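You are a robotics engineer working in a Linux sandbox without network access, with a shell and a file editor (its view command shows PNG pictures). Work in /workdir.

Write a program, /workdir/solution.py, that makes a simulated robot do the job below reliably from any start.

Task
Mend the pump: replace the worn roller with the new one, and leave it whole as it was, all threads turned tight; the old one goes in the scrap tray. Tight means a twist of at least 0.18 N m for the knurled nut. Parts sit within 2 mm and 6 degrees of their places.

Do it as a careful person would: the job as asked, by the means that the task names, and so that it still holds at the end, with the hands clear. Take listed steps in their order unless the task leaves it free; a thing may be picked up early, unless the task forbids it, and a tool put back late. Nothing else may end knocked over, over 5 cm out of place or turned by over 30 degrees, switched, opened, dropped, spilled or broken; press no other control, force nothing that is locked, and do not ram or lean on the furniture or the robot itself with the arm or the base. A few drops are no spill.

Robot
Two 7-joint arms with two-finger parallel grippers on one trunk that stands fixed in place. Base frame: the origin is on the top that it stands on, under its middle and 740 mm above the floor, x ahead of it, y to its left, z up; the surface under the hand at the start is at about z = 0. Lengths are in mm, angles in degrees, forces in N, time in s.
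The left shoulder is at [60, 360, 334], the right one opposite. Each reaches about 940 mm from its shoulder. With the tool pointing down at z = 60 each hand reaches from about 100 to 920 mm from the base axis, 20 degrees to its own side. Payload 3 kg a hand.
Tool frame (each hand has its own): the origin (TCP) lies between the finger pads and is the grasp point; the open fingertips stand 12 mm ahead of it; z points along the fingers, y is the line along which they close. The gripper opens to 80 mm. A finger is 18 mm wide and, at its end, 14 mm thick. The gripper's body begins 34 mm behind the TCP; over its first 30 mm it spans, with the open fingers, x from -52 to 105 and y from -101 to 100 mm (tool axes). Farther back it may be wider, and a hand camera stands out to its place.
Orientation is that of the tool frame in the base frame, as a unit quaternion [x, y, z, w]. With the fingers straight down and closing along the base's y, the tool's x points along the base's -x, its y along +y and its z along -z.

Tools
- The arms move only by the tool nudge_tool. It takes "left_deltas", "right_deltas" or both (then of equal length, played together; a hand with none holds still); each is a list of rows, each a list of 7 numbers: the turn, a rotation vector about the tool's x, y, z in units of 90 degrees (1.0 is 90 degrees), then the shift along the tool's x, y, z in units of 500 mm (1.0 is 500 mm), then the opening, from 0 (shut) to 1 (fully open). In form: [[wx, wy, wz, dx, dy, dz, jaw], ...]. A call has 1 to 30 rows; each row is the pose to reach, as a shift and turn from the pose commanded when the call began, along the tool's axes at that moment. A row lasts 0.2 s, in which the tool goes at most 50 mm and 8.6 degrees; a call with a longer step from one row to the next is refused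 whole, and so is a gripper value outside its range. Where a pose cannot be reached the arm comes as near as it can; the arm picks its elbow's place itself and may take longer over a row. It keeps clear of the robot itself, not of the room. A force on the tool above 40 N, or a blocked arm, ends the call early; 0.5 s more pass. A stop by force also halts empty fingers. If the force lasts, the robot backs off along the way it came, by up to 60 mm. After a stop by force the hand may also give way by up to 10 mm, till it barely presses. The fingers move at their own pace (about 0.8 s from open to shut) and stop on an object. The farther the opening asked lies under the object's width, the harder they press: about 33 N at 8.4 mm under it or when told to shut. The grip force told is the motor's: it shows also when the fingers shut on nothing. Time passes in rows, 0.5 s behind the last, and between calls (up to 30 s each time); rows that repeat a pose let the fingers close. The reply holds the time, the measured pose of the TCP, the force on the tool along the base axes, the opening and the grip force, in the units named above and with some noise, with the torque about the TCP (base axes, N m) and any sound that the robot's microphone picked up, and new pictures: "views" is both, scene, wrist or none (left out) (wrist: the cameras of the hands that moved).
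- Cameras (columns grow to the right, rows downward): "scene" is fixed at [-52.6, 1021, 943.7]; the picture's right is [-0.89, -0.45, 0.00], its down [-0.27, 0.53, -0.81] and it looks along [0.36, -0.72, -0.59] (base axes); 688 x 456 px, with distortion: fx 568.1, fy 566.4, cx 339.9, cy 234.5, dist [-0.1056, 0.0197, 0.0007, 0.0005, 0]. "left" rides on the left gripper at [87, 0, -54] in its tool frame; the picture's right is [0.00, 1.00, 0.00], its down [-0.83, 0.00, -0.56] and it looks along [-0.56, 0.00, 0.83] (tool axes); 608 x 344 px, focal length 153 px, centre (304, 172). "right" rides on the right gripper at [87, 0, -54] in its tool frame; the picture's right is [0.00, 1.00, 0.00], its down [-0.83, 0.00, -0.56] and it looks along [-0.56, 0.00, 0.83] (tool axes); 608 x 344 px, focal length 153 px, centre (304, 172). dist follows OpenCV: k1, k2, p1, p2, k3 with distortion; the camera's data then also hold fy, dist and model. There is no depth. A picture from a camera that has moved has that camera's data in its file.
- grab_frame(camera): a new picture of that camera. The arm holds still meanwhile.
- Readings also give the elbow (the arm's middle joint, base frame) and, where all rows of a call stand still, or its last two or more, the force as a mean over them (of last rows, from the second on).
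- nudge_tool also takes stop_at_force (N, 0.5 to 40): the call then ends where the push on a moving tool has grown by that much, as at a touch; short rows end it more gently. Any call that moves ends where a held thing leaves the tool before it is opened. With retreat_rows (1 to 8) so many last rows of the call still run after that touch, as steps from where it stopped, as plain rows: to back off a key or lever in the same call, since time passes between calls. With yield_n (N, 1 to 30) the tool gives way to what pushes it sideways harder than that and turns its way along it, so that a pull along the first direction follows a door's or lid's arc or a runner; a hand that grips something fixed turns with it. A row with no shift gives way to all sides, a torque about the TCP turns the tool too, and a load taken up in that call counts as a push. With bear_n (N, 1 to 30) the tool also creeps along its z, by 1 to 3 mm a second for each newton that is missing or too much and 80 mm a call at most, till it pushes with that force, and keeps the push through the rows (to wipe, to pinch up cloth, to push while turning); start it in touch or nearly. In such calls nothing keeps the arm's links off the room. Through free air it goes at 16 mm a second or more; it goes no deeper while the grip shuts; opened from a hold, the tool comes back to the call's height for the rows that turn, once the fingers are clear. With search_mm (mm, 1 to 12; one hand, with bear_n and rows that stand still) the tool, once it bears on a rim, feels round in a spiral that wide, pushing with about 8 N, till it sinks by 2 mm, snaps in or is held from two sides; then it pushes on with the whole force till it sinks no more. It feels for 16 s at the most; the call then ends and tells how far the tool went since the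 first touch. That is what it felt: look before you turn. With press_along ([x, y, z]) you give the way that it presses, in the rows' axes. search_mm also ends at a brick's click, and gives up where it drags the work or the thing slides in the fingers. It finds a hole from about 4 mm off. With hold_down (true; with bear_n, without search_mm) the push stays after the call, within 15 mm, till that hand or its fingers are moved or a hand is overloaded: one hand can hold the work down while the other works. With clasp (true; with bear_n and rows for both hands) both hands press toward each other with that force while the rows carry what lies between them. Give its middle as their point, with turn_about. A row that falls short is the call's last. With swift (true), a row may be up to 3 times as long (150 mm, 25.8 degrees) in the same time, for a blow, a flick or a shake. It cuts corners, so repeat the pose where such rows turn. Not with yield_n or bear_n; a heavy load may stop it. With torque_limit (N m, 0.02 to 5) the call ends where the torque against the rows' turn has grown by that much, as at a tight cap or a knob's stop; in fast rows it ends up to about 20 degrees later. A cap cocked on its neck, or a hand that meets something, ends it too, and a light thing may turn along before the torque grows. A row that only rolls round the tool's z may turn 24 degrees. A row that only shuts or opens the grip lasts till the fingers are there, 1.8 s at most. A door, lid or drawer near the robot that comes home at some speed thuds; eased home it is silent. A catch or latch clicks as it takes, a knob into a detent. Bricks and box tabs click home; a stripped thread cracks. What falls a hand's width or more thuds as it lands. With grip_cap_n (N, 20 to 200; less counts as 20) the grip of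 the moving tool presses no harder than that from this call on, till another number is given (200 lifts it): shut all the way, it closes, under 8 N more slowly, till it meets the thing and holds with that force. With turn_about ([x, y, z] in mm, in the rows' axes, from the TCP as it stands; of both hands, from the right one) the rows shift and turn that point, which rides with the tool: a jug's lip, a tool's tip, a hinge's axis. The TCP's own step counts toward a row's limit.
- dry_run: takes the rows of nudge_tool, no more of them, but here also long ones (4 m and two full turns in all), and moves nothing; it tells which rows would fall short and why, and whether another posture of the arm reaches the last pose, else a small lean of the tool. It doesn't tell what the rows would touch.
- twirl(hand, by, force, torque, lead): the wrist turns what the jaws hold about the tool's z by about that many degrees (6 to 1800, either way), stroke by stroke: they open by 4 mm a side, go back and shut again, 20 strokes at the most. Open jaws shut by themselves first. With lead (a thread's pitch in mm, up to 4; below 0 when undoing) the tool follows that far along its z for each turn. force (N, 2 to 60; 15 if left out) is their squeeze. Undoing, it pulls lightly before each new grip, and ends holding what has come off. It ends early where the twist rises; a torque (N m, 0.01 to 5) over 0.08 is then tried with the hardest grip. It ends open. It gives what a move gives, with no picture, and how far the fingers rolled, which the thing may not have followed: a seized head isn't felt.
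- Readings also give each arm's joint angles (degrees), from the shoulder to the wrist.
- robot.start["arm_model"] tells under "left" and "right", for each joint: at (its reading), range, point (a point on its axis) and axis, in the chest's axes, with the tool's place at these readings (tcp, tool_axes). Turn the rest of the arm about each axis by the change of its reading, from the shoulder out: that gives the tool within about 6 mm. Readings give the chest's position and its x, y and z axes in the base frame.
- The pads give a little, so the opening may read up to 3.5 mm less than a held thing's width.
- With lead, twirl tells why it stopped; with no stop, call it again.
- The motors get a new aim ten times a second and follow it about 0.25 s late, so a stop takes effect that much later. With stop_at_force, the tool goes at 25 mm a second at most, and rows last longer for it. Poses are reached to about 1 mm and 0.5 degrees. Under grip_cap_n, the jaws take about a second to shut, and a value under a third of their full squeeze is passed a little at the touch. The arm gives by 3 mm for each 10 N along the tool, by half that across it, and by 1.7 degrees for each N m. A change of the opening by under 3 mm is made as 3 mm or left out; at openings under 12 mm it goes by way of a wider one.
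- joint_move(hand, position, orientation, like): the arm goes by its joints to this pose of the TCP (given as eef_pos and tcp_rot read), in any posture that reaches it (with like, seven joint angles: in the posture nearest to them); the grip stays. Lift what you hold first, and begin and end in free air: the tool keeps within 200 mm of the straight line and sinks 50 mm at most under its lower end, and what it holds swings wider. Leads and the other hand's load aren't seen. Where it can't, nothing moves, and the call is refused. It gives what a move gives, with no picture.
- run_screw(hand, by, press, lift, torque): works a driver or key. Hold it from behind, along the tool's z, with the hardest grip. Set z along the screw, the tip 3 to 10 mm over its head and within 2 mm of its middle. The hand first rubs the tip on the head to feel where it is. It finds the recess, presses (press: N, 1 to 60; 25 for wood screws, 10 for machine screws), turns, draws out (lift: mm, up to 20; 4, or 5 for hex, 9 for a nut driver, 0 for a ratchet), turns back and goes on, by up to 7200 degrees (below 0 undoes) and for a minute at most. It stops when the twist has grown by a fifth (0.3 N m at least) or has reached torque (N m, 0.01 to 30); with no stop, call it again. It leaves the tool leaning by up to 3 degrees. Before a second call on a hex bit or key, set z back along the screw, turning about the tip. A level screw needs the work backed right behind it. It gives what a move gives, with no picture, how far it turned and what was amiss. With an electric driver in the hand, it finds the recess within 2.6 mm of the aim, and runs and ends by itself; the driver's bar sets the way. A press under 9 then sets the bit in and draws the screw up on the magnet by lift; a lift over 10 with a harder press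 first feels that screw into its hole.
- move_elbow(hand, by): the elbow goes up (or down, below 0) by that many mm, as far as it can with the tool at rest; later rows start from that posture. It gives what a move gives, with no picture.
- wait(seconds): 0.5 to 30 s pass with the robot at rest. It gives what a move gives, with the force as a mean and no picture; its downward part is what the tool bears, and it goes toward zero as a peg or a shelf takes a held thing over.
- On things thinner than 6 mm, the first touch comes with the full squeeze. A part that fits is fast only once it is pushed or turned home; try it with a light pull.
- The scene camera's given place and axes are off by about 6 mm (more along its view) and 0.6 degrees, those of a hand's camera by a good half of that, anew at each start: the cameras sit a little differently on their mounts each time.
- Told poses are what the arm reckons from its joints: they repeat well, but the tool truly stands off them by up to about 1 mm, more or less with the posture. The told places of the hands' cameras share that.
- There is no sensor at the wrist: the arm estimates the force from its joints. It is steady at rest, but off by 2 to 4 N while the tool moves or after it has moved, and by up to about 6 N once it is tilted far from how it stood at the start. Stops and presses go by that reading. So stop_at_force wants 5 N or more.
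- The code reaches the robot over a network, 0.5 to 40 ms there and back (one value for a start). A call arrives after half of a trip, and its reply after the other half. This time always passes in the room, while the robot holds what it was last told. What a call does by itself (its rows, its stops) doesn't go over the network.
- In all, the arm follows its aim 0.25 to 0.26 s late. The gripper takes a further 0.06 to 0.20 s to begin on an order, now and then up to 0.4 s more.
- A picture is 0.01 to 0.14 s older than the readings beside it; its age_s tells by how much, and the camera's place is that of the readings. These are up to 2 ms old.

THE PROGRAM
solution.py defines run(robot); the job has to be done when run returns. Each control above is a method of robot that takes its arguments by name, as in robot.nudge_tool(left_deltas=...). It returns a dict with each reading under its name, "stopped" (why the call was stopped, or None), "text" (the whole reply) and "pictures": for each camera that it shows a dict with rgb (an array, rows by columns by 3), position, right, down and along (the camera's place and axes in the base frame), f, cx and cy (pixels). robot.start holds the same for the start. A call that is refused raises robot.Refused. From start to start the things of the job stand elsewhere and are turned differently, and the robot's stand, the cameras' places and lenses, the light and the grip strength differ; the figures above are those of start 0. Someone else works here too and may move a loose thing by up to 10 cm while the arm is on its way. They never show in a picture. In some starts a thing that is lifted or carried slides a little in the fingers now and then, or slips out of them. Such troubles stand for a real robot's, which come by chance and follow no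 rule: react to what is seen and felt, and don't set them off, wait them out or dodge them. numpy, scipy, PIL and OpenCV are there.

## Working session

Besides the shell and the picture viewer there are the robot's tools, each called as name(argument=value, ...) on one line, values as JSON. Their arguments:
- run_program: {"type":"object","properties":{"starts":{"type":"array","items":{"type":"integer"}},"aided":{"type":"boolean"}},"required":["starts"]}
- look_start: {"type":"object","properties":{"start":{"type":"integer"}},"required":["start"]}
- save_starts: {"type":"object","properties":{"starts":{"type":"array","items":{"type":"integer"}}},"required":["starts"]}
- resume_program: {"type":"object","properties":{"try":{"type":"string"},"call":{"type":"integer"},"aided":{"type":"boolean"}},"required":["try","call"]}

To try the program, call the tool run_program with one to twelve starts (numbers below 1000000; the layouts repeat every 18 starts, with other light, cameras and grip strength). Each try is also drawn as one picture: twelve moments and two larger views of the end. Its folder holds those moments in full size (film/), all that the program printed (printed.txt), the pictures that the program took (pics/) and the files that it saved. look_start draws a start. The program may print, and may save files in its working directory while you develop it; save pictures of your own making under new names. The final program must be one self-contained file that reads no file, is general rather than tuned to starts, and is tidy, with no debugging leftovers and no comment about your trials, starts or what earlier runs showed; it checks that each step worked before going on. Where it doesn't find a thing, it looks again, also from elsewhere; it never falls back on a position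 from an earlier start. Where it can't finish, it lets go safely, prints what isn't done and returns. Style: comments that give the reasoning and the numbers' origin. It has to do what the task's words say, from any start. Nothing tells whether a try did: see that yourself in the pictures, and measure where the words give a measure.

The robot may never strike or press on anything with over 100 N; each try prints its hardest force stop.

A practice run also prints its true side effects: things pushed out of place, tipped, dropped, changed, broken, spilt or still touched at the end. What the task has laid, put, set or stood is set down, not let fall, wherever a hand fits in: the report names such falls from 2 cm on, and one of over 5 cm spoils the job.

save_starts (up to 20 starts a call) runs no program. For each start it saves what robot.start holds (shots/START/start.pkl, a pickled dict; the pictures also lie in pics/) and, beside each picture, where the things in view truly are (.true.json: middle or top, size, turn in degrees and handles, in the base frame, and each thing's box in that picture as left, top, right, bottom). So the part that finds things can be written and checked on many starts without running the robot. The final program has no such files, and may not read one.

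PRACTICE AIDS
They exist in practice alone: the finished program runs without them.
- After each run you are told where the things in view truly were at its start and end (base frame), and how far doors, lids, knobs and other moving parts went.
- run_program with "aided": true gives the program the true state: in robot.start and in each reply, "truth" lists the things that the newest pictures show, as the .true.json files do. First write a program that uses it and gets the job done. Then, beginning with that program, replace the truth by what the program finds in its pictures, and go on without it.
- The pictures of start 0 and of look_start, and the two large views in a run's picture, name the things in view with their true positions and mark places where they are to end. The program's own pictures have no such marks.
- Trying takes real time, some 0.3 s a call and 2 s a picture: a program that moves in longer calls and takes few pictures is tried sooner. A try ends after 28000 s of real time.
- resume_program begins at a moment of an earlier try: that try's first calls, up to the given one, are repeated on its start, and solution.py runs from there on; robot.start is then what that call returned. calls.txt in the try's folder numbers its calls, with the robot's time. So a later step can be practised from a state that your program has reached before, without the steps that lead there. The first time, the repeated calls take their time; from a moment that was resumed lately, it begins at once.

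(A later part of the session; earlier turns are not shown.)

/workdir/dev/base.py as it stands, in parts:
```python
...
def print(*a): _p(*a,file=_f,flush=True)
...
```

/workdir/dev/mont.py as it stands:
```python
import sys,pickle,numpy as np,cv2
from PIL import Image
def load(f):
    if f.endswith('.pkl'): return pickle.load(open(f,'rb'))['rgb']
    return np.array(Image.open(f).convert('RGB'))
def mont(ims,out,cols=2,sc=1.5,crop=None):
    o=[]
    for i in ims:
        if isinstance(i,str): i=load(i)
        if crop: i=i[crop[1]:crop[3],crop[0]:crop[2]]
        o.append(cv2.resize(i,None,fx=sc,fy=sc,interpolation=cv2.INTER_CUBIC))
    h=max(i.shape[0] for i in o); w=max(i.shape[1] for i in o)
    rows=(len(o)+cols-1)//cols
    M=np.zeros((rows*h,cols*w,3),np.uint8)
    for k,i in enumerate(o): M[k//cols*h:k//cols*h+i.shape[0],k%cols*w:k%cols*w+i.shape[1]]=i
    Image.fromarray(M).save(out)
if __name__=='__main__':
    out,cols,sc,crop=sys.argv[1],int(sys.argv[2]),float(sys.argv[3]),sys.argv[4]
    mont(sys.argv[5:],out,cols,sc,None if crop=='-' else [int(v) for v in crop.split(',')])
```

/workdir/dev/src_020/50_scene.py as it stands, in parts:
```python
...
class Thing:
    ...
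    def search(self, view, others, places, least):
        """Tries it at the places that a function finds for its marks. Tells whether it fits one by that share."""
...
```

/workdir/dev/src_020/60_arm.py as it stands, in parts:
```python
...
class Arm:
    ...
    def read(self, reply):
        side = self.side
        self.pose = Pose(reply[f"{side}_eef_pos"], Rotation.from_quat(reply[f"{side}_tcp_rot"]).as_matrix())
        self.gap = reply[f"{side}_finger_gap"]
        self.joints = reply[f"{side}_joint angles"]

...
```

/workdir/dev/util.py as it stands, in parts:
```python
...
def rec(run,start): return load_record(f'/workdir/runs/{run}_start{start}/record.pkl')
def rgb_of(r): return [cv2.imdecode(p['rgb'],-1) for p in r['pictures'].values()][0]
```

run_program(starts=[84,85,86,87,88,89,90,91,92,93,94,95], aided=true)

```text
start 84: the program ran to its end; ended at 923 s after 583 calls; force stops 0; side effects: none; picture: runs/020_start84/film.png
truly, at the start (base frame, mm): media pump middle [299.0, 28.0, 65.0], turned -108.0 degrees; roller middle [317.0, 44.0, 89.0], turned -108.0 degrees; roller plate middle [293.0, 30.0, 116.0], turned -108.0 degrees; bearing bridge middle [299.0, 28.0, 121.0], turned -108.0 degrees; knurled nut middle [320.0, 91.0, 126.0], turned -108.0 degrees; knurled nut middle [278.0, -34.0, 126.0], turned -108.0 degrees; worn roller middle [276.0, 36.0, 89.0], turned -108.0 degrees; leaflet middle [578.0, 15.0, 133.0], turned -100.0 degrees
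truly, at the end (base frame, mm): media pump middle [298.0, 29.0, 65.0], turned -109.0 degrees; roller middle [316.0, 45.0, 89.0], turned -109.0 degrees; roller middle [276.0, 37.0, 89.0], turned 116.0 degrees; roller plate middle [293.0, 31.0, 116.0], turned -109.0 degrees; bearing bridge middle [299.0, 29.0, 121.0], turned -108.0 degrees; knurled nut middle [319.0, 91.0, 126.0], turned 16.0 degrees; knurled nut middle [277.0, -34.0, 126.0], turned 14.0 degrees; worn roller middle [354.0, -189.0, 17.0], turned -106.0 degrees; scrap tray top [350.0, -190.0, 4.0], turned -90.0 degrees

start 85: the program ran to its end; ended at 643 s after 397 calls; force stops 0; side effects: none; picture: runs/020_start85/film.png
truly, at the start (base frame, mm): media pump middle [307.0, 122.0, 65.0], turned -97.0 degrees; roller middle [317.0, 100.0, 89.0], turned -97.0 degrees; roller middle [174.0, 0.0, 13.0], turned 176.0 degrees; roller plate middle [301.0, 122.0, 116.0], turned -97.0 degrees; bearing bridge middle [307.0, 122.0, 121.0], turned -97.0 degrees; knurled nut middle [315.0, 187.0, 126.0], turned -97.0 degrees; knurled nut middle [299.0, 56.0, 126.0], turned -97.0 degrees; worn roller middle [283.0, 125.0, 89.0], turned -97.0 degrees; scrap tray top [228.0, -158.0, 4.0], turned 130.0 degrees; leaflet middle [577.0, 10.0, 133.0], turned -90.0 degrees
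truly, at the end (base frame, mm): media pump middle [307.0, 122.0, 65.0], turned -97.0 degrees; roller middle [317.0, 100.0, 89.0], turned -97.0 degrees; roller middle [322.0, 141.0, 89.0], turned -97.0 degrees; roller middle [283.0, 124.0, 89.0], turned 169.0 degrees; roller plate middle [534.0, -181.0, 17.0], turned -95.0 degrees; bearing bridge middle [360.0, 320.0, 12.0], turned -35.0 degrees; knurled nut middle [340.0, -121.0, 9.0], turned 13.0 degrees; knurled nut middle [419.0, -362.0, 9.0], turned 3.0 degrees; worn roller middle [229.0, -156.0, 17.0], turned 153.0 degrees; scrap tray top [228.0, -158.0, 4.0], turned 130.0 degrees
Stopped: the roller plate is nowhere to be seen. Not done: fit the roller plate; fit the bridge; tighten the knurled nut 1; tighten the knurled nut 2.

start 86: the program ran to its end; ended at 1112 s after 659 calls; force stops 0; side effects: none; picture: runs/020_start86/film.png
truly, at the start (base frame, mm): media pump middle [356.0, 342.0, 65.0], turned -74.0 degrees; roller middle [362.0, 365.0, 89.0], turned -74.0 degrees; roller middle [389.0, 4.0, 13.0], turned 85.0 degrees; roller plate middle [350.0, 340.0, 116.0], turned -74.0 degrees; bearing bridge middle [356.0, 342.0, 121.0], turned -74.0 degrees; knurled nut middle [338.0, 405.0, 126.0], turned -74.0 degrees; knurled nut middle [374.0, 278.0, 126.0], turned -74.0 degrees; worn roller middle [333.0, 335.0, 89.0], turned -74.0 degrees; scrap tray top [269.0, 96.0, 4.0], turned 169.0 degrees; leaflet middle [620.0, 252.0, 133.0], turned -74.0 degrees; scrap tray middle [269.0, 96.0, 15.0], turned 169.0 degrees
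truly, at the end (base frame, mm): media pump middle [356.0, 342.0, 65.0], turned -74.0 degrees; roller middle [333.0, 335.0, 89.0], turned -170.0 degrees; roller plate middle [351.0, 340.0, 116.0], turned -74.0 degrees; bearing bridge middle [357.0, 342.0, 121.0], turned -74.0 degrees; knurled nut middle [338.0, 405.0, 126.0], turned 67.0 degrees; knurled nut middle [374.0, 278.0, 126.0], turned 52.0 degrees; worn roller middle [268.0, 92.0, 17.0], turned 170.0 degrees; scrap tray top [269.0, 96.0, 4.0], turned 169.0 degrees

start 87: the program ran to its end; ended at 939 s after 606 calls; force stops 0; side effects: none; picture: runs/020_start87/film.png
truly, at the start (base frame, mm): media pump middle [276.0, 173.0, 65.0], turned -151.0 degrees; roller middle [264.0, 153.0, 89.0], turned -151.0 degrees; roller middle [300.0, 173.0, 89.0], turned -151.0 degrees; roller middle [154.0, 21.0, 13.0], turned 49.0 degrees; roller plate middle [273.0, 179.0, 116.0], turned -151.0 degrees; bearing bridge middle [276.0, 173.0, 121.0], turned -151.0 degrees; knurled nut middle [334.0, 205.0, 126.0], turned -151.0 degrees; knurled nut middle [218.0, 142.0, 126.0], turned -151.0 degrees; worn roller middle [265.0, 194.0, 89.0], turned -151.0 degrees; scrap tray top [283.0, -124.0, 4.0], turned -13.0 degrees; leaflet middle [583.0, 181.0, 133.0], turned -101.0 degrees
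truly, at the end (base frame, mm): media pump middle [277.0, 173.0, 65.0], turned -151.0 degrees; roller middle [264.0, 152.0, 89.0], turned -151.0 degrees; roller middle [301.0, 172.0, 89.0], turned -151.0 degrees; roller middle [265.0, 193.0, 89.0], turned 139.0 degrees; roller plate middle [274.0, 178.0, 116.0], turned -151.0 degrees; bearing bridge middle [277.0, 173.0, 121.0], turned -151.0 degrees; knurled nut middle [334.0, 204.0, 126.0], turned -24.0 degrees; knurled nut middle [219.0, 141.0, 126.0], turned -14.0 degrees; worn roller middle [283.0, -126.0, 17.0], turned -178.0 degrees; scrap tray top [283.0, -124.0, 4.0], turned -13.0 degrees

start 88: the program ran to its end; ended at 880 s after 560 calls; force stops 0; side effects: none; picture: runs/020_start88/film.png
truly, at the start (base frame, mm): media pump middle [280.0, -27.0, 65.0], turned -103.0 degrees; roller middle [287.0, -50.0, 89.0], turned -103.0 degrees; roller middle [296.0, -10.0, 89.0], turned -103.0 degrees; roller middle [154.0, -42.0, 13.0], turned -24.0 degrees; roller plate middle [274.0, -26.0, 116.0], turned -103.0 degrees; bearing bridge middle [280.0, -27.0, 121.0], turned -103.0 degrees; knurled nut middle [295.0, 37.0, 126.0], turned -103.0 degrees; knurled nut middle [265.0, -92.0, 126.0], turned -103.0 degrees; worn roller middle [257.0, -22.0, 89.0], turned -103.0 degrees; leaflet middle [526.0, 17.0, 133.0], turned -85.0 degrees
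truly, at the end (base frame, mm): media pump middle [280.0, -27.0, 65.0], turned -104.0 degrees; roller middle [287.0, -50.0, 89.0], turned -104.0 degrees; roller middle [296.0, -10.0, 89.0], turned -104.0 degrees; roller middle [257.0, -21.0, 89.0], turned 143.0 degrees; roller plate middle [274.0, -25.0, 116.0], turned -103.0 degrees; bearing bridge middle [280.0, -27.0, 121.0], turned -104.0 degrees; knurled nut middle [295.0, 37.0, 126.0], turned 39.0 degrees; knurled nut middle [264.0, -91.0, 126.0], turned 27.0 degrees; worn roller middle [213.0, -261.0, 17.0], turned -61.0 degrees; scrap tray top [189.0, -272.0, 4.0], turned -179.0 degrees

start 89: the program ran to its end; ended at 1055 s after 645 calls; force stops 0; side effects: none; picture: runs/020_start89/film.png
truly, at the start (base frame, mm): media pump middle [193.0, 17.0, 65.0], turned -63.0 degrees; roller middle [213.0, 4.0, 89.0], turned -63.0 degrees; roller middle [194.0, 41.0, 89.0], turned -63.0 degrees; roller middle [278.0, -162.0, 13.0], turned 155.0 degrees; roller plate middle [188.0, 14.0, 116.0], turned -63.0 degrees; bearing bridge middle [193.0, 17.0, 121.0], turned -63.0 degrees; knurled nut middle [163.0, 76.0, 126.0], turned -63.0 degrees; knurled nut middle [224.0, -41.0, 126.0], turned -63.0 degrees; worn roller middle [172.0, 6.0, 89.0], turned -63.0 degrees; scrap tray top [404.0, 90.0, 4.0], turned 128.0 degrees; leaflet middle [643.0, -2.0, 133.0], turned -84.0 degrees; scrap tray middle [404.0, 90.0, 15.0], turned 128.0 degrees
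truly, at the end (base frame, mm): media pump middle [194.0, 17.0, 65.0], turned -62.0 degrees; roller middle [214.0, 5.0, 89.0], turned -62.0 degrees; roller middle [195.0, 41.0, 89.0], turned -62.0 degrees; roller middle [173.0, 6.0, 89.0], turned -131.0 degrees; roller plate middle [189.0, 15.0, 116.0], turned -62.0 degrees; bearing bridge middle [194.0, 17.0, 121.0], turned -62.0 degrees; knurled nut middle [163.0, 76.0, 126.0], turned 9.0 degrees; knurled nut middle [225.0, -41.0, 126.0], turned 23.0 degrees; worn roller middle [402.0, 87.0, 17.0], turned 137.0 degrees

start 90: the program ran to its end; ended at 1015 s after 652 calls; force stops 0; side effects: none; picture: runs/020_start90/film.png
truly, at the start (base frame, mm): media pump middle [278.0, 132.0, 65.0], turned -38.0 degrees; roller middle [301.0, 129.0, 89.0], turned -38.0 degrees; roller middle [269.0, 155.0, 89.0], turned -38.0 degrees; roller middle [348.0, -120.0, 13.0], turned -138.0 degrees; roller plate middle [274.0, 128.0, 116.0], turned -38.0 degrees; bearing bridge middle [278.0, 132.0, 121.0], turned -38.0 degrees; knurled nut middle [226.0, 173.0, 126.0], turned -38.0 degrees; knurled nut middle [329.0, 92.0, 126.0], turned -38.0 degrees; leaflet middle [610.0, -41.0, 133.0], turned -109.0 degrees
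truly, at the end (base frame, mm): media pump middle [277.0, 131.0, 65.0], turned -38.0 degrees; roller middle [301.0, 128.0, 89.0], turned -38.0 degrees; roller middle [268.0, 154.0, 89.0], turned -38.0 degrees; roller middle [262.0, 113.0, 89.0], turned -159.0 degrees; roller plate middle [273.0, 127.0, 116.0], turned -38.0 degrees; bearing bridge middle [277.0, 131.0, 121.0], turned -39.0 degrees; knurled nut middle [225.0, 172.0, 126.0], turned 93.0 degrees; knurled nut middle [329.0, 91.0, 126.0], turned 118.0 degrees; worn roller middle [225.0, -207.0, 17.0], turned -30.0 degrees; scrap tray top [224.0, -209.0, 4.0], turned -9.0 degrees

start 91: the program ran to its end; ended at 944 s after 596 calls; force stops 0; side effects: none; picture: runs/020_start91/film.png
truly, at the start (base frame, mm): media pump middle [274.0, 240.0, 65.0], turned -72.0 degrees; roller middle [292.0, 224.0, 89.0], turned -72.0 degrees; roller middle [279.0, 264.0, 89.0], turned -72.0 degrees; roller middle [238.0, -125.0, 13.0], turned -54.0 degrees; roller plate middle [268.0, 239.0, 116.0], turned -72.0 degrees; bearing bridge middle [274.0, 240.0, 121.0], turned -72.0 degrees; knurled nut middle [254.0, 303.0, 126.0], turned -72.0 degrees; knurled nut middle [294.0, 178.0, 126.0], turned -72.0 degrees; worn roller middle [251.0, 233.0, 89.0], turned -72.0 degrees; scrap tray top [366.0, -33.0, 4.0], turned -6.0 degrees; leaflet middle [557.0, 266.0, 133.0], turned -77.0 degrees; scrap tray middle [366.0, -33.0, 15.0], turned -6.0 degrees
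truly, at the end (base frame, mm): media pump middle [274.0, 240.0, 65.0], turned -72.0 degrees; roller middle [252.0, 233.0, 89.0], turned 40.0 degrees; roller plate middle [268.0, 239.0, 116.0], turned -72.0 degrees; bearing bridge middle [274.0, 241.0, 121.0], turned -72.0 degrees; knurled nut middle [254.0, 303.0, 126.0], turned 72.0 degrees; knurled nut middle [294.0, 177.0, 126.0], turned 67.0 degrees; worn roller middle [366.0, -36.0, 17.0], turned -179.0 degrees; scrap tray top [366.0, -33.0, 4.0], turned -6.0 degrees

start 92: the program ran to its end; ended at 1067 s after 676 calls; force stops 0; side effects: none; picture: runs/020_start92/film.png
truly, at the start (base frame, mm): media pump middle [220.0, 139.0, 65.0], turned -47.0 degrees; roller middle [336.0, -83.0, 13.0], turned -139.0 degrees; roller plate middle [216.0, 135.0, 116.0], turned -47.0 degrees; bearing bridge middle [220.0, 139.0, 121.0], turned -47.0 degrees; knurled nut middle [176.0, 188.0, 126.0], turned -47.0 degrees; knurled nut middle [265.0, 91.0, 126.0], turned -47.0 degrees; worn roller middle [203.0, 123.0, 89.0], turned -47.0 degrees; scrap tray top [206.0, -158.0, 4.0], turned -60.0 degrees; leaflet middle [508.0, 152.0, 133.0], turned -78.0 degrees
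truly, at the end (base frame, mm): media pump middle [220.0, 139.0, 65.0], turned -47.0 degrees; roller middle [203.0, 122.0, 89.0], turned 173.0 degrees; roller plate middle [216.0, 134.0, 116.0], turned -47.0 degrees; bearing bridge middle [220.0, 138.0, 121.0], turned 132.0 degrees; knurled nut middle [175.0, 187.0, 126.0], turned 75.0 degrees; knurled nut middle [265.0, 90.0, 126.0], turned 89.0 degrees; worn roller middle [208.0, -157.0, 17.0], turned -19.0 degrees; scrap tray top [206.0, -158.0, 4.0], turned -60.0 degrees

start 93: the program ran to its end; ended at 988 s after 625 calls; force stops 0; side effects: none; picture: runs/020_start93/film.png
truly, at the start (base frame, mm): media pump middle [298.0, 104.0, 65.0], turned -87.0 degrees; roller middle [311.0, 83.0, 89.0], turned -87.0 degrees; roller middle [309.0, 125.0, 89.0], turned -87.0 degrees; roller middle [261.0, -236.0, 13.0], turned 52.0 degrees; roller plate middle [292.0, 103.0, 116.0], turned -87.0 degrees; bearing bridge middle [298.0, 104.0, 121.0], turned -87.0 degrees; knurled nut middle [295.0, 170.0, 126.0], turned -87.0 degrees; knurled nut middle [301.0, 38.0, 126.0], turned -87.0 degrees; worn roller middle [274.0, 103.0, 89.0], turned -87.0 degrees; scrap tray top [355.0, -183.0, 4.0], turned -80.0 degrees; leaflet middle [624.0, -57.0, 133.0], turned -83.0 degrees
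truly, at the end (base frame, mm): media pump middle [298.0, 104.0, 65.0], turned -87.0 degrees; roller middle [311.0, 83.0, 89.0], turned -87.0 degrees; roller middle [309.0, 125.0, 89.0], turned -87.0 degrees; roller middle [274.0, 102.0, 89.0], turned 10.0 degrees; bearing bridge middle [298.0, 104.0, 121.0], turned -87.0 degrees; knurled nut middle [295.0, 169.0, 126.0], turned -49.0 degrees; worn roller middle [353.0, -183.0, 17.0], turned 121.0 degrees; scrap tray top [355.0, -183.0, 4.0], turned -80.0 degrees

start 94: the program ran to its end; ended at 942 s after 593 calls; force stops 0; side effects: none; picture: runs/020_start94/film.png
truly, at the start (base frame, mm): media pump middle [340.0, 327.0, 65.0], turned -58.0 degrees; roller middle [361.0, 316.0, 89.0], turned -58.0 degrees; roller middle [339.0, 351.0, 89.0], turned -58.0 degrees; roller middle [348.0, -77.0, 13.0], turned -86.0 degrees; roller plate middle [335.0, 324.0, 116.0], turned -58.0 degrees; bearing bridge middle [340.0, 327.0, 121.0], turned -58.0 degrees; knurled nut middle [305.0, 383.0, 126.0], turned -58.0 degrees; knurled nut middle [375.0, 271.0, 126.0], turned -58.0 degrees; worn roller middle [320.0, 314.0, 89.0], turned -58.0 degrees; leaflet middle [602.0, 127.0, 133.0], turned -94.0 degrees
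truly, at the end (base frame, mm): media pump middle [340.0, 327.0, 65.0], turned -58.0 degrees; roller middle [361.0, 315.0, 89.0], turned -58.0 degrees; roller middle [339.0, 350.0, 89.0], turned -58.0 degrees; roller middle [320.0, 314.0, 89.0], turned -143.0 degrees; roller plate middle [335.0, 323.0, 116.0], turned -59.0 degrees; bearing bridge middle [341.0, 326.0, 121.0], turned -58.0 degrees; knurled nut middle [305.0, 382.0, 126.0], turned 82.0 degrees; knurled nut middle [375.0, 271.0, 126.0], turned 66.0 degrees; worn roller middle [149.0, -33.0, 17.0], turned 75.0 degrees; scrap tray top [149.0, -32.0, 4.0], turned 91.0 degrees

start 95: the program ran to its end; ended at 951 s after 608 calls; force stops 0; side effects: none; picture: runs/020_start95/film.png
truly, at the start (base frame, mm): media pump middle [379.0, 148.0, 65.0], turned -76.0 degrees; roller middle [396.0, 131.0, 89.0], turned -76.0 degrees; roller middle [385.0, 171.0, 89.0], turned -76.0 degrees; roller middle [381.0, -20.0, 13.0], turned 64.0 degrees; roller plate middle [373.0, 147.0, 116.0], turned -76.0 degrees; bearing bridge middle [379.0, 148.0, 121.0], turned -76.0 degrees; knurled nut middle [363.0, 212.0, 126.0], turned -76.0 degrees; knurled nut middle [395.0, 84.0, 126.0], turned -76.0 degrees; worn roller middle [356.0, 142.0, 89.0], turned -76.0 degrees; scrap tray top [260.0, -197.0, 4.0], turned -145.0 degrees; leaflet middle [636.0, -8.0, 133.0], turned -91.0 degrees
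truly, at the end (base frame, mm): media pump middle [379.0, 148.0, 65.0], turned -76.0 degrees; roller middle [355.0, 142.0, 89.0], turned -6.0 degrees; roller plate middle [373.0, 147.0, 116.0], turned -76.0 degrees; bearing bridge middle [379.0, 149.0, 121.0], turned -76.0 degrees; knurled nut middle [363.0, 212.0, 126.0], turned 62.0 degrees; knurled nut middle [395.0, 84.0, 126.0], turned 54.0 degrees; worn roller middle [259.0, -195.0, 17.0], turned 19.0 degrees; scrap tray top [260.0, -197.0, 4.0], turned -145.0 degrees
```

```bash
cd /workdir; cp -r src dev/src_020; cat > dev/ev <<'E'
#!/bin/bash
# ev RUN : notable events of every try
for d in /workdir/runs/$1_start*; do echo "== ${d##*start} $(grep -c ' set_aside ' $d/log.txt)a $(grep -c ' park' $d/log.txt)p $(grep -E '= lift_of' $d/log.txt | awk '{printf "%s ", $NF}')"; grep -E '!!|REFUSED|leant|blocked|passed its limit|sear=| find |= close_on False|= lay_down False|CRASH|Traceback' $d/log.txt | sed -E 's/ +/ /g' | cut -c1-${2:-130}; done
E
chmod +x dev/ev; dev/ev 020
```

```text
== 84 5a 0p 0.04 0.11 0.10 0.04 6.36 -0.11 6.21 -0.11 
211 339.7 !! Lost the bridge slipped out of the fingers
491 767.2 . nudge l 3 bear=10 sear=4 [278.1 -33.6 140.5] y-106.1 t1.2 F [2.4 1.8 3. ] Tz 0.07 g 24.6/44 q [ 3 147 -2 -43] the left
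== 85 5a 3p 0.08 
340 550.4 !! Lost the roller plate slipped out of the fingers
380 614.0 !! Lost the roller plate slipped out of the fingers
383 618.8 find roller plate
393 633.2 !! Trouble the roller plate is nowhere to be seen
== 86 4a 1p -0.62 -0.16 0.19 5.69 -0.50 6.08 0.03 
 41 67.1 REFUSED joint_move [336.78833164805053, 399.46038655175846, 215.0] it found no way there; nothing moved
== 87 5a 1p 0.15 -0.50 0.19 0.19 6.49 0.23 5.67 -0.28 
218 354.6 !! Lost the bridge slipped out of the fingers
== 88 4a 0p -0.08 0.02 0.16 6.12 -0.05 6.47 0.23 
366 573.9 . nudge l 3 bear=10 sear=4 [295.1 38.3 140.2] y-98.9 t0.4 F [ 0.9 -0.6 -1.1] Tz 0.21 g 24.6/33 q [ 2 156 0 -45] the left
== 89 4a 2p -0.28 -0.16 0.21 6.40 0.30 6.29 0.18 
546 896.0 . nudge l 3 bear=10 sear=4 [223.4 -41.1 140.4] y-112.8 t1.2 F [ 1.2 -1.4 1.6] Tz 0.04 g 24.7/39 q [ 4 150 -2 -43] the le
== 90 5a 3p 0.24 -0.15 0.05 5.85 -0.09 6.05 0.01 
117 189.4 !! Lost the knurled nut 1 slipped out of the fingers
348 544.8 . nudge l 3 bear=10 sear=4 [262. 112.4 100.5] y-128.0 t0.2 F [1.2 1.2 1.5] Tz -0.15 g 19.4/45 q [ 0 170 1 -78] the left 
389 620.8 . nudge r 3 bear=10 sear=4 [276. 131.2 124. ] y38.3 t1.7 F [11.5 5.2 9. ] Tz 0.21 g 14.6/45 q [ 2 131 -2 30] the right t
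== 91 5a 1p -0.58 0.16 0.11 5.80 -0.24 5.32 -0.41 
== 92 6a 3p 0.24 -0.09 0.12 6.30 0.19 5.51 -0.27 
382 603.9 . nudge r 3 bear=10 sear=4 [219.9 138.8 124.1] y-196.9 t0.9 F [0.8 1.4 2.7] Tz 0.02 g 14.9/32 q [ 5 133 -1 -90] the righ
397 624.8 !! Lost the bridge slipped out of the fingers
== 93 5a 3p -0.69 0.18 0.08 5.96 -0.11 5.41 -0.27 
118 183.0 !! Lost the knurled nut 1 slipped out of the fingers
== 94 4a 1p -0.40 0.19 -0.01 6.13 -0.03 6.05 -0.01 
295 490.7 . nudge r 3 bear=10 sear=4 [319.1 313.8 100.7] y31.9 t0.8 F [-1.1 -0.3 -0.3] Tz 0.27 g 20.2/37 q [ 2 82 -1 38] the right
335 546.0 . nudge r 3 bear=10 sear=4 [339.8 326.8 123.6] y-198.3 t0.5 F [-1.1 -1.4 1.3] Tz 0.12 g 14.8/37 q [ 7 76 -5 -91] the rig
== 95 4a 3p 0.03 0.29 0.11 5.98 -0.02 4.97 -0.65 
518 804.5 . nudge r 3 bear=10 sear=4 [394.9 82.9 140.3] y-262.0 t0.4 F [ 0. -0.6 1. ] Tz 0.21 g 24.8/38 q [ 4 126 -2 -44] the righ
```

```bash
cd /workdir && dev/lg 020 85 336 393 200 | grep -v "follow pump\|follow scrap\|free_spot\| bring \|put_by\|search scrap" | grep -v '^[0-9]* [0-9.]* \. r [2-7] \['; python3 - <<'E'
exec(open('/workdir/dev/util.py').read())
R=rec('020',85)
for i in range(336,394):
    n,k,r=R[i]
    if n=='grab_frame': print(i,[(t['centre'],t['yaw'],t['tilt']) for t in r['truth'] if t['name']=='roller plate'],end='; ')
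mont([rgb_of(R[i][2]) for i in (343,383,385,387,389,393) if R[i][0]=='grab_frame'],'/tmp/m.png',3,1)
E
```

```text
336 543.3 = follow roller plate view336 ([519.6 -379.8 -0.0 y-162.0 t0.0] 0.78)
336 543.3 close_on roller plate [519.6 -379.8 22.0 y-132.0 t180.0]
337 545.7 . r 9 stop=8.0 [519.6 -379.5 21.9] y48.2 t0.2 F [0. 0.3 1.3] Tz 0.02 g 31.7/0 q [0 142 1 -52] 
338 547.0 = close_on True
339 548.6 approach pump [310.2 123.8 122.1 y-67.2 t179.5]
340 550.4 !! Lost the roller plate slipped out of the fingers
340 550.4 recover roller plate
342 555.2 . wait r 0 seco=3 [518.8 -379. 180.3] y48.1 t0.2 F [-1. -0.4 -1.5] Tz -0.12 g 31.9/0 q [0 145 0 -51] 
343 555.2 = search roller plate view343 True [491.8 -270.9 0.0 y90.0 t0.0] 492,-271,0/t0:0.76 490,-283,19/t121:0.43
343 555.2 install roller plate
343 555.2 put_on roller plate 0.00
343 555.2 pick_up roller plate [310.2 124.2 100.1]
344 557.4 approach roller plate [486.7 -279.9 60.6 y-120.0 t165.0]
346 559.8 . joint r 0 [486.5 -279.3 215.4] y60.0 t15.0 F [-1. -1.9 -1.1] Tz -0.05 g 40.1/0 q [25 -16 154 17 -66] 
348 561.0 = follow roller plate view348 ([490.8 -270.9 0.0 y89.8 t0.0] 0.82)
348 561.0 = search roller plate view348 False [490.8 -270.9 0.0 y89.8 t0.0] 491,-271,0/t0:0.82 482,-280,19/t121:0.46
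349 567.0 . r 12 stop=8.0 [484.7 -278.8 60.1] y59.5 t14.8 F [-1. -1.4 0.5] Tz -0.07 g 40.1/0 q [-8 147 68 -109] 
350 567.0 = follow roller plate view350 ([491.2 -270.0 0.0 y89.5 t0.0] 0.87)
350 567.0 = search roller plate view350 False [491.2 -270.0 0.0 y89.5 t0.0] 275,-151,0/t0:0.21 262,-133,19/t121:0.19 491,-270,0/t0:0.87 492,-269,19/t121:0.29
350 567.0 close_on roller plate [491.2 -270.0 22.0 y-120.5 t165.0]
352 570.7 . r 8 stop=8.0 [491.7 -269.7 22.4] y59.6 t15.0 F [-1.6 0.3 -0.4] Tz 0.06 g 40.1/0 q [-6 142 80 -119] 
353 572.0 = close_on True
354 573.6 set_aside roller plate right [310.2 124.2 100.1]
357 578.2 . joint r 0 [520.3 -380. 215.1] y42.6 t15.2 F [-1. -0.7 -1.7] Tz -0.04 g 14.8/40 q [8 -12 150 20 -63] 
359 579.4 = measure_hold view359 roller plate grip-point [0.8 0.3 -0.3] axis [-15.8 0.1 -55.1] yaw -30.0 0.81
359 579.4 lay_down roller plate [520.8 -379.7 22.0 y-137.5 t164.0]
361 587.1 . r 15 stop=8.0 [521. -379.2 32.3] y42.6 t16.3 F [-1.5 -0.9 0.7] Tz 0.15 g 14.8/40 q [1 140 73 -112] 
362 589.2 . r 13 stop=6 [521.8 -379.9 22.5] y42.6 t15.8 F [-1.8 -1.3 0.3] Tz 0.15 g 14.8/40 q [2 139 75 -113] stopped in row 8: TOUCH
362 589.2 release roller plate
365 591.6 = follow roller plate view365 ([520.8 -379.7 -0.0 y77.6 t0.0] 0.87)
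365 591.6 = lay_down True
365 591.6 pick_up roller plate [310.2 124.2 100.1]
366 592.6 approach roller plate [520.8 -379.7 62.0 y-132.4 t180.0]
368 594.4 = follow roller plate view368 ([520.3 -380.9 -0.0 y77.6 t0.0] 0.84)
369 599.8 . r 12 stop=8.0 [519.9 -381.5 61.3] y47.5 t0.2 F [-0.6 0.1 0.4] Tz 0.15 g 31.7/0 q [-16 144 17 -63] 
370 599.8 = follow roller plate view370 ([520.6 -380.1 -0.0 y77.6 t0.0] 0.79)
370 599.8 close_on roller plate [520.6 -380.1 22.0 y-132.4 t180.0]
372 602.9 . r 8 stop=8.0 [520.8 -379. 22. ] y47.5 t0.3 F [-0.9 -0.5 1. ] Tz 0.12 g 31.7/0 q [-13 141 22 -66] 
376 607.0 = close_on True
377 608.5 approach pump [309.8 123.7 122.9 y52.4 t178.6]
380 614.0 . joint r 0 [525.3 -216.6 337.2] y-255.9 t1.5 F [-0.3 -1.1 -0.7] Tz -0.08 g 0.0/30 q [35 -16 130 -5 -83] heard: thud | stopped: the held thing left the tool; the commanded pose is now the me
380 614.0 !! Lost the roller plate slipped out of the fingers
380 614.0 recover roller plate
382 618.8 . wait r 0 seco=3 [525.6 -219. 337.4] y-256.6 t1.5 F [-1.3 1.2 -0.4] Tz -0.15 g 31.9/0 q [-16 130 -5 -82] 
383 618.8 = search roller plate view383 False None 
383 618.8 find roller plate
384 622.2 . joint r 0 [420.4 -200.1 329.7] y0.0 t34.1 F [0.1 0.5 0.6] Tz 0.02 g 31.9/0 q [33 -14 124 10 17] 
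385 622.2 = search roller plate view385 False None 
386 624.5 . joint r 0 [419.6 130.3 329.8] y0.1 t33.8 F [1. 0.3 -0.1] Tz 0.01 g 31.9/0 q [32 18 83 17 47] 
387 624.5 = search roller plate view387 False None 
388 626.9 . joint r 0 [329.8 -40.7 330.6] y-0.1 t33.9 F [0.3 1.7 0.4] Tz 0.01 g 31.9/0 q [69 -28 126 18 36] 
389 626.9 = search roller plate view389 False None 
390 630.4 . joint r 0 [430. -420. 329.7] y0.1 t34.1 F [-0.3 1.6 0.1] Tz 0.05 g 31.9/0 q [-16 9 126 -3 -7] 
391 630.4 = search roller plate view391 False None 
392 633.2 . joint r 0 [299.8 250.3 329.8] y-0.1 t34.0 F [-0.5 1.5 0.3] Tz 0.04 g 31.9/0 q [45 20 77 20 61] 
393 633.2 = search roller plate view393 False None 
393 633.2 !! Trouble the roller plate is nowhere to be seen
393 633.2 withdraw
336 [([518.0, -374.0, 14.0], -162.0, 0)]; 343 [([488.0, -265.0, 14.0], -150.0, 0)]; 348 [([488.0, -265.0, 14.0], -150.0, 0)]; 350 [([488.0, -265.0, 14.0], -150.0, 0)]; 359 [([518.0, -375.0, 171.0], -167.0, 0)]; 365 [([519.0, -375.0, 14.0], -162.0, 0)]; 368 [([519.0, -375.0, 14.0], -162.0, 0)]; 370 [([519.0, -375.0, 14.0], -162.0, 0)]; 383 [([534.0, -181.0, 17.0], -95.0, 0)]; 385 [([534.0, -181.0, 17.0], -95.0, 0)]; 387 [([534.0, -181.0, 17.0], -95.0, 0)]; 389 [([534.0, -181.0, 17.0], -95.0, 0)]; 391 [([534.0, -181.0, 17.0], -95.0, 0)]; 393 [([534.0, -181.0, 17.0], -95.0, 0)]; 
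```

View /tmp/m.png

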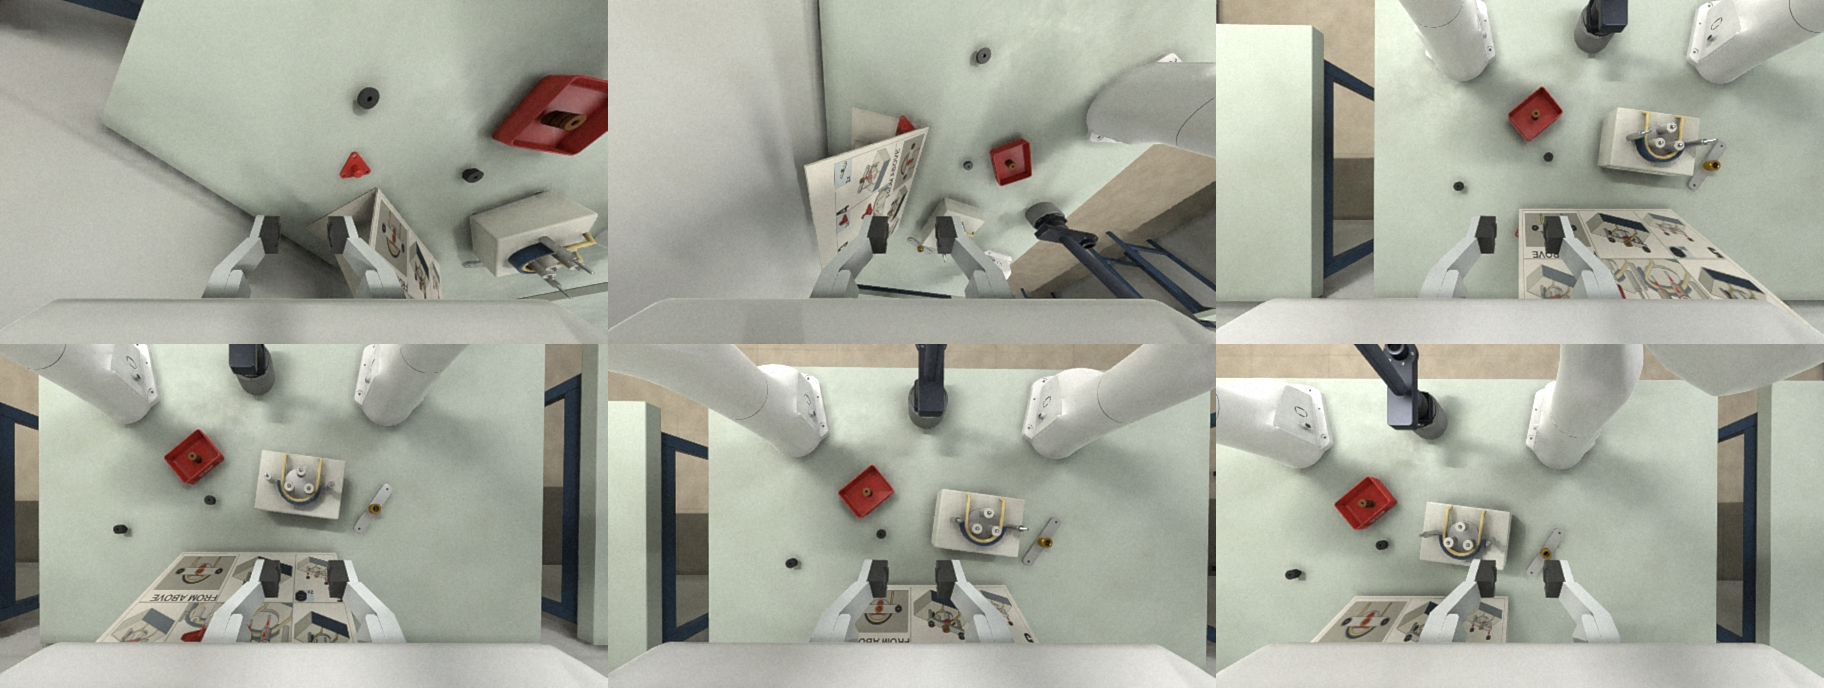

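```bash
cd /workdir && cat > dev/fits.py <<'E'
import sys,re,glob
for d in sorted(glob.glob(f'/workdir/runs/{sys.argv[1]}_start*')):
    L=open(d+'/log.txt').read().split('\n'); out=[]; cur=None
    for j,l in enumerate(L):
        m=re.search(r' put_on (.*?) \d+\.\d+',l)
        if m: cur=m[1]; out.append(cur.replace('knurled ','').replace('roller plate','plate').replace('new ','')+':')
        if cur and re.search(r'nudge . \d+ stop=8',l) and 'TOUCH' in l.replace('changed by as much','TOUCH'):
            z=float(re.search(r'\[\s*\S+\s+\S+\s+(\S+?)\s*\]',l)[1])
            if z>95: out[-1]+=f'{z:.0f},'
        if cur and 'sear=' in l: out[-1]+='S'+re.search(r'first touch: (\[.*?\])',l)[1].replace(' ','') if 'first touch: [' in l else 'S?'
        if ' release ' in l and cur and out[-1][-1]!=':' : cur=None
    print(d.split('start')[1],*out)
E
python3 dev/fits.py 019; python3 dev/fits.py 020; dev/lg 020 88 350 368 170 | grep -v "follow scrap\|approach"
```

```text
72 roller:131,130,S[-0.3,-0.1,-10.3] plate:125, bridge:130, nut 1:140, nut 2:140,
73 roller:133,133,S[0.5,-1.0,-29.9] plate:124, bridge:131, nut 1:147,146,S[-1.1,2.3,-6.1] nut 2:140,
74 roller:131,101, plate:124, bridge:131, nut 1:147,146,S[-1.9,2.2,-6.1] nut 2:145,146,S[-0.3,-0.8,-4.6]
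75 roller:
76 roller:101, plate:125, bridge: bridge:131, nut 1:140, nut 2:140,
77 roller:100, plate:124, bridge:131, nut 1:144,145,S[0.0,-1.1,-4.8] nut 2:145,145,S[-0.1,-1.1,-4.8]
78 roller:101, plate:125, bridge:132, nut 1:146,145,S[-1.4,0.3,-5.0] nut 2:140,
79 roller:101, plate:124, bridge:132, nut 1:141, nut 2:141,
80
81 roller:101, plate:124, bridge:131, nut 1:146,145,S[-0.7,-0.1,-4.3] nut 2:144,140,
82 roller:121,131,S[-0.9,-1.1,-29.3] plate:129,124, bridge: nut 1:140, nut 2:140,
83 roller:101, plate:125, bridge:131, nut 1:140, nut 2:140,
84 roller:101, plate:124, bridge:131, nut 1:140, nut 2:147,147,S[-1.4,-2.7,-6.2]
85 roller:101, plate: plate:
86 roller:100, plate:124, bridge:131, nut 1:140, nut 2:140,
87 roller: plate:124, bridge:132, nut 1:140, nut 2:140,
88 roller:103, plate:124, bridge:132, nut 1:146,146,S[-0.7,-2.3,-5.9] nut 2:140,
89 roller:102, plate:124, bridge:132, nut 1:140, nut 2:147,147,S[-0.9,-2.1,-6.2]
90 roller:132,132,S[-3.1,-1.8,-32.1] plate:130,128,S[-1.3,-0.3,-0.1] bridge:131, nut 1:140, nut 2:140,
91 roller:100, plate: bridge:130, nut 1:140, nut 2:144,140,
92 roller:101, plate:129,129,S[-0.8,-0.4,-5.0] bridge: bridge:135, nut 1:140, nut 2:140,
93 roller:102, plate:129,124, bridge:131, nut 1:140, nut 2:140,
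94 roller:104,S[-0.5,-0.3,-0.3] plate:130,129,S[-0.2,0.2,-5.1] bridge:133, nut 1:140, nut 2:140,
95 roller: plate:124, bridge:151,132, nut 1:140, nut 2:145,145,S[-0.6,-1.5,-4.8]
350 555.7 . joint l 0 [295.2 37.5 214.8] y-98.9 t0.2 F [1.5 -1.4 -1.9] Tz -0.04 g 24.6/33 q [53 1 154 0 -45] 
351 556.8 . l 3 [295.9 36.4 180.5] y-98.9 t0.2 F [1.2 -0.1 -1.9] Tz -0.03 g 24.6/33 q [1 156 0 -45] 
352 556.8 = follow pump view352 ([279.7 -27.3 -0.9 y-103.4 t0.2] 0.89)
352 556.8 = measure_hold view352 knurled nut 1 grip-point [-3.7 -0.1 2.4] axis [0.1 -0.1 -57.3] yaw -15.4 0.76
353 558.1 . l 3 [295.7 40.5 153.2] y-98.9 t0.2 F [0.3 0.5 -1.7] Tz 0.07 g 24.6/33 q [1 157 0 -46] 
354 559.0 . l 2 [295.7 40.5 153.1] y-98.9 t0.4 F [-0.2 -1.3 -2.4] Tz 0.08 g 24.6/33 q [1 156 0 -46] 
355 559.9 . l 2 [296.4 41.2 154.2] y-98.9 t0.5 F [0.3 -0.6 -2.8] Tz 0.03 g 24.6/33 q [1 156 0 -45] 
356 560.8 . l 2 [295.5 40.6 152.9] y-98.9 t0.2 F [1.8 0.1 -1.2] Tz -0.06 g 24.6/33 q [1 157 0 -46] 
357 562.5 . l 11 stop=8.0 [295.6 40.5 146.2] y-98.9 t0.2 F [1.5 -0.8 -1.8] Tz 0.09 g 24.6/33 q [1 157 0 -46] stopped in row 6: TOUCH
358 563.5 . l 2 stop=30 [295.6 40.6 155.3] y-98.9 t0.2 F [-0.3 -0.1 -1.3] Tz -0.03 g 24.6/33 q [1 157 0 -46] 
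358 563.5 bring knurled nut 1 [295.3 37. 116.1] 
359 564.4 . l 2 [296. 40.6 180.6] y-98.9 t0.5 F [1.6 -1. -1.7] Tz -0.02 g 24.6/34 q [1 156 0 -45] 
360 564.4 = follow pump view360 ([279.9 -27.9 -0.6 y-103.3 t0.2] 0.88)
360 564.4 = measure_hold view360 knurled nut 1 grip-point [-4.1 0. 2.2] axis [0.2 -0. -57.3] yaw -15.4 0.72
361 565.6 . l 3 [296.3 40.4 153. ] y-98.9 t0.1 F [2.2 -0.6 -0.8] Tz 0.01 g 24.6/33 q [2 157 0 -46] 
362 566.5 . l 2 [295.4 41.1 152.9] y-98.9 t0.6 F [3. -0.7 -2.6] Tz 0.04 g 24.6/34 q [2 156 0 -45] 
363 567.5 . l 2 [296.4 40.5 154. ] y-98.9 t0.1 F [3.3 -0.2 -2.7] Tz 0.07 g 24.6/32 q [2 157 0 -46] 
364 568.4 . l 2 [296.4 40.6 153.8] y-98.9 t0.2 F [3.3 -0.3 -2.7] Tz 0.07 g 24.6/33 q [2 157 0 -46] 
365 570.2 . l 12 stop=8.0 [296. 40.6 146.4] y-98.9 t0.5 F [2.2 0.9 -1.1] Tz 0.04 g 24.6/33 q [2 156 0 -45] stopped in row 6: TOUCH
366 573.9 . l 3 bear=10 sear=4 [295.1 38.3 140.2] y-98.9 t0.4 F [0.9 -0.6 -1.1] Tz 0.21 g 24.6/33 q [2 156 0 -45] the left tool went since the first touch: [-0.7, -2.3, -
366 573.9 release knurled nut 1
367 575.0 . l 2 [295.1 38.4 140.1] y-98.9 t0.4 F [0.6 0. -1.6] Tz 0.20 g 41.6/0 q [2 156 0 -45] 
368 576.4 . l 4 [295.4 38.6 175.7] y-98.9 t0.4 F [1.7 -0.8 -1.2] Tz -0.10 g 41.6/0 q [2 156 0 -45] 
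368 576.4 lift_of knurled nut 1
```

```bash
cd /workdir && ls && wc -l src/* && cat build.sh
```

```text
__pycache__
build.sh
dev
pics
runs
shots
solution.py
src
start0
tab.py
  114 src/10_geometry.py
  139 src/20_shapes.py
  187 src/30_vision.py
  122 src/40_models.py
  264 src/50_scene.py
  223 src/60_arm.py
  622 src/70_job.py
 1671 total
#!/bin/bash
# build.sh [dev [injection]]
cd /workdir; cat src/*.py > solution.py
if [ "$1" = dev ]; then
  if [ -n "$2" ]; then sed "/^#INJECT/r dev/inj_$2.py" dev/hooks.py >> solution.py; else cat dev/hooks.py >> solution.py; fi
fi
python3 -m py_compile solution.py && wc -l solution.py
```

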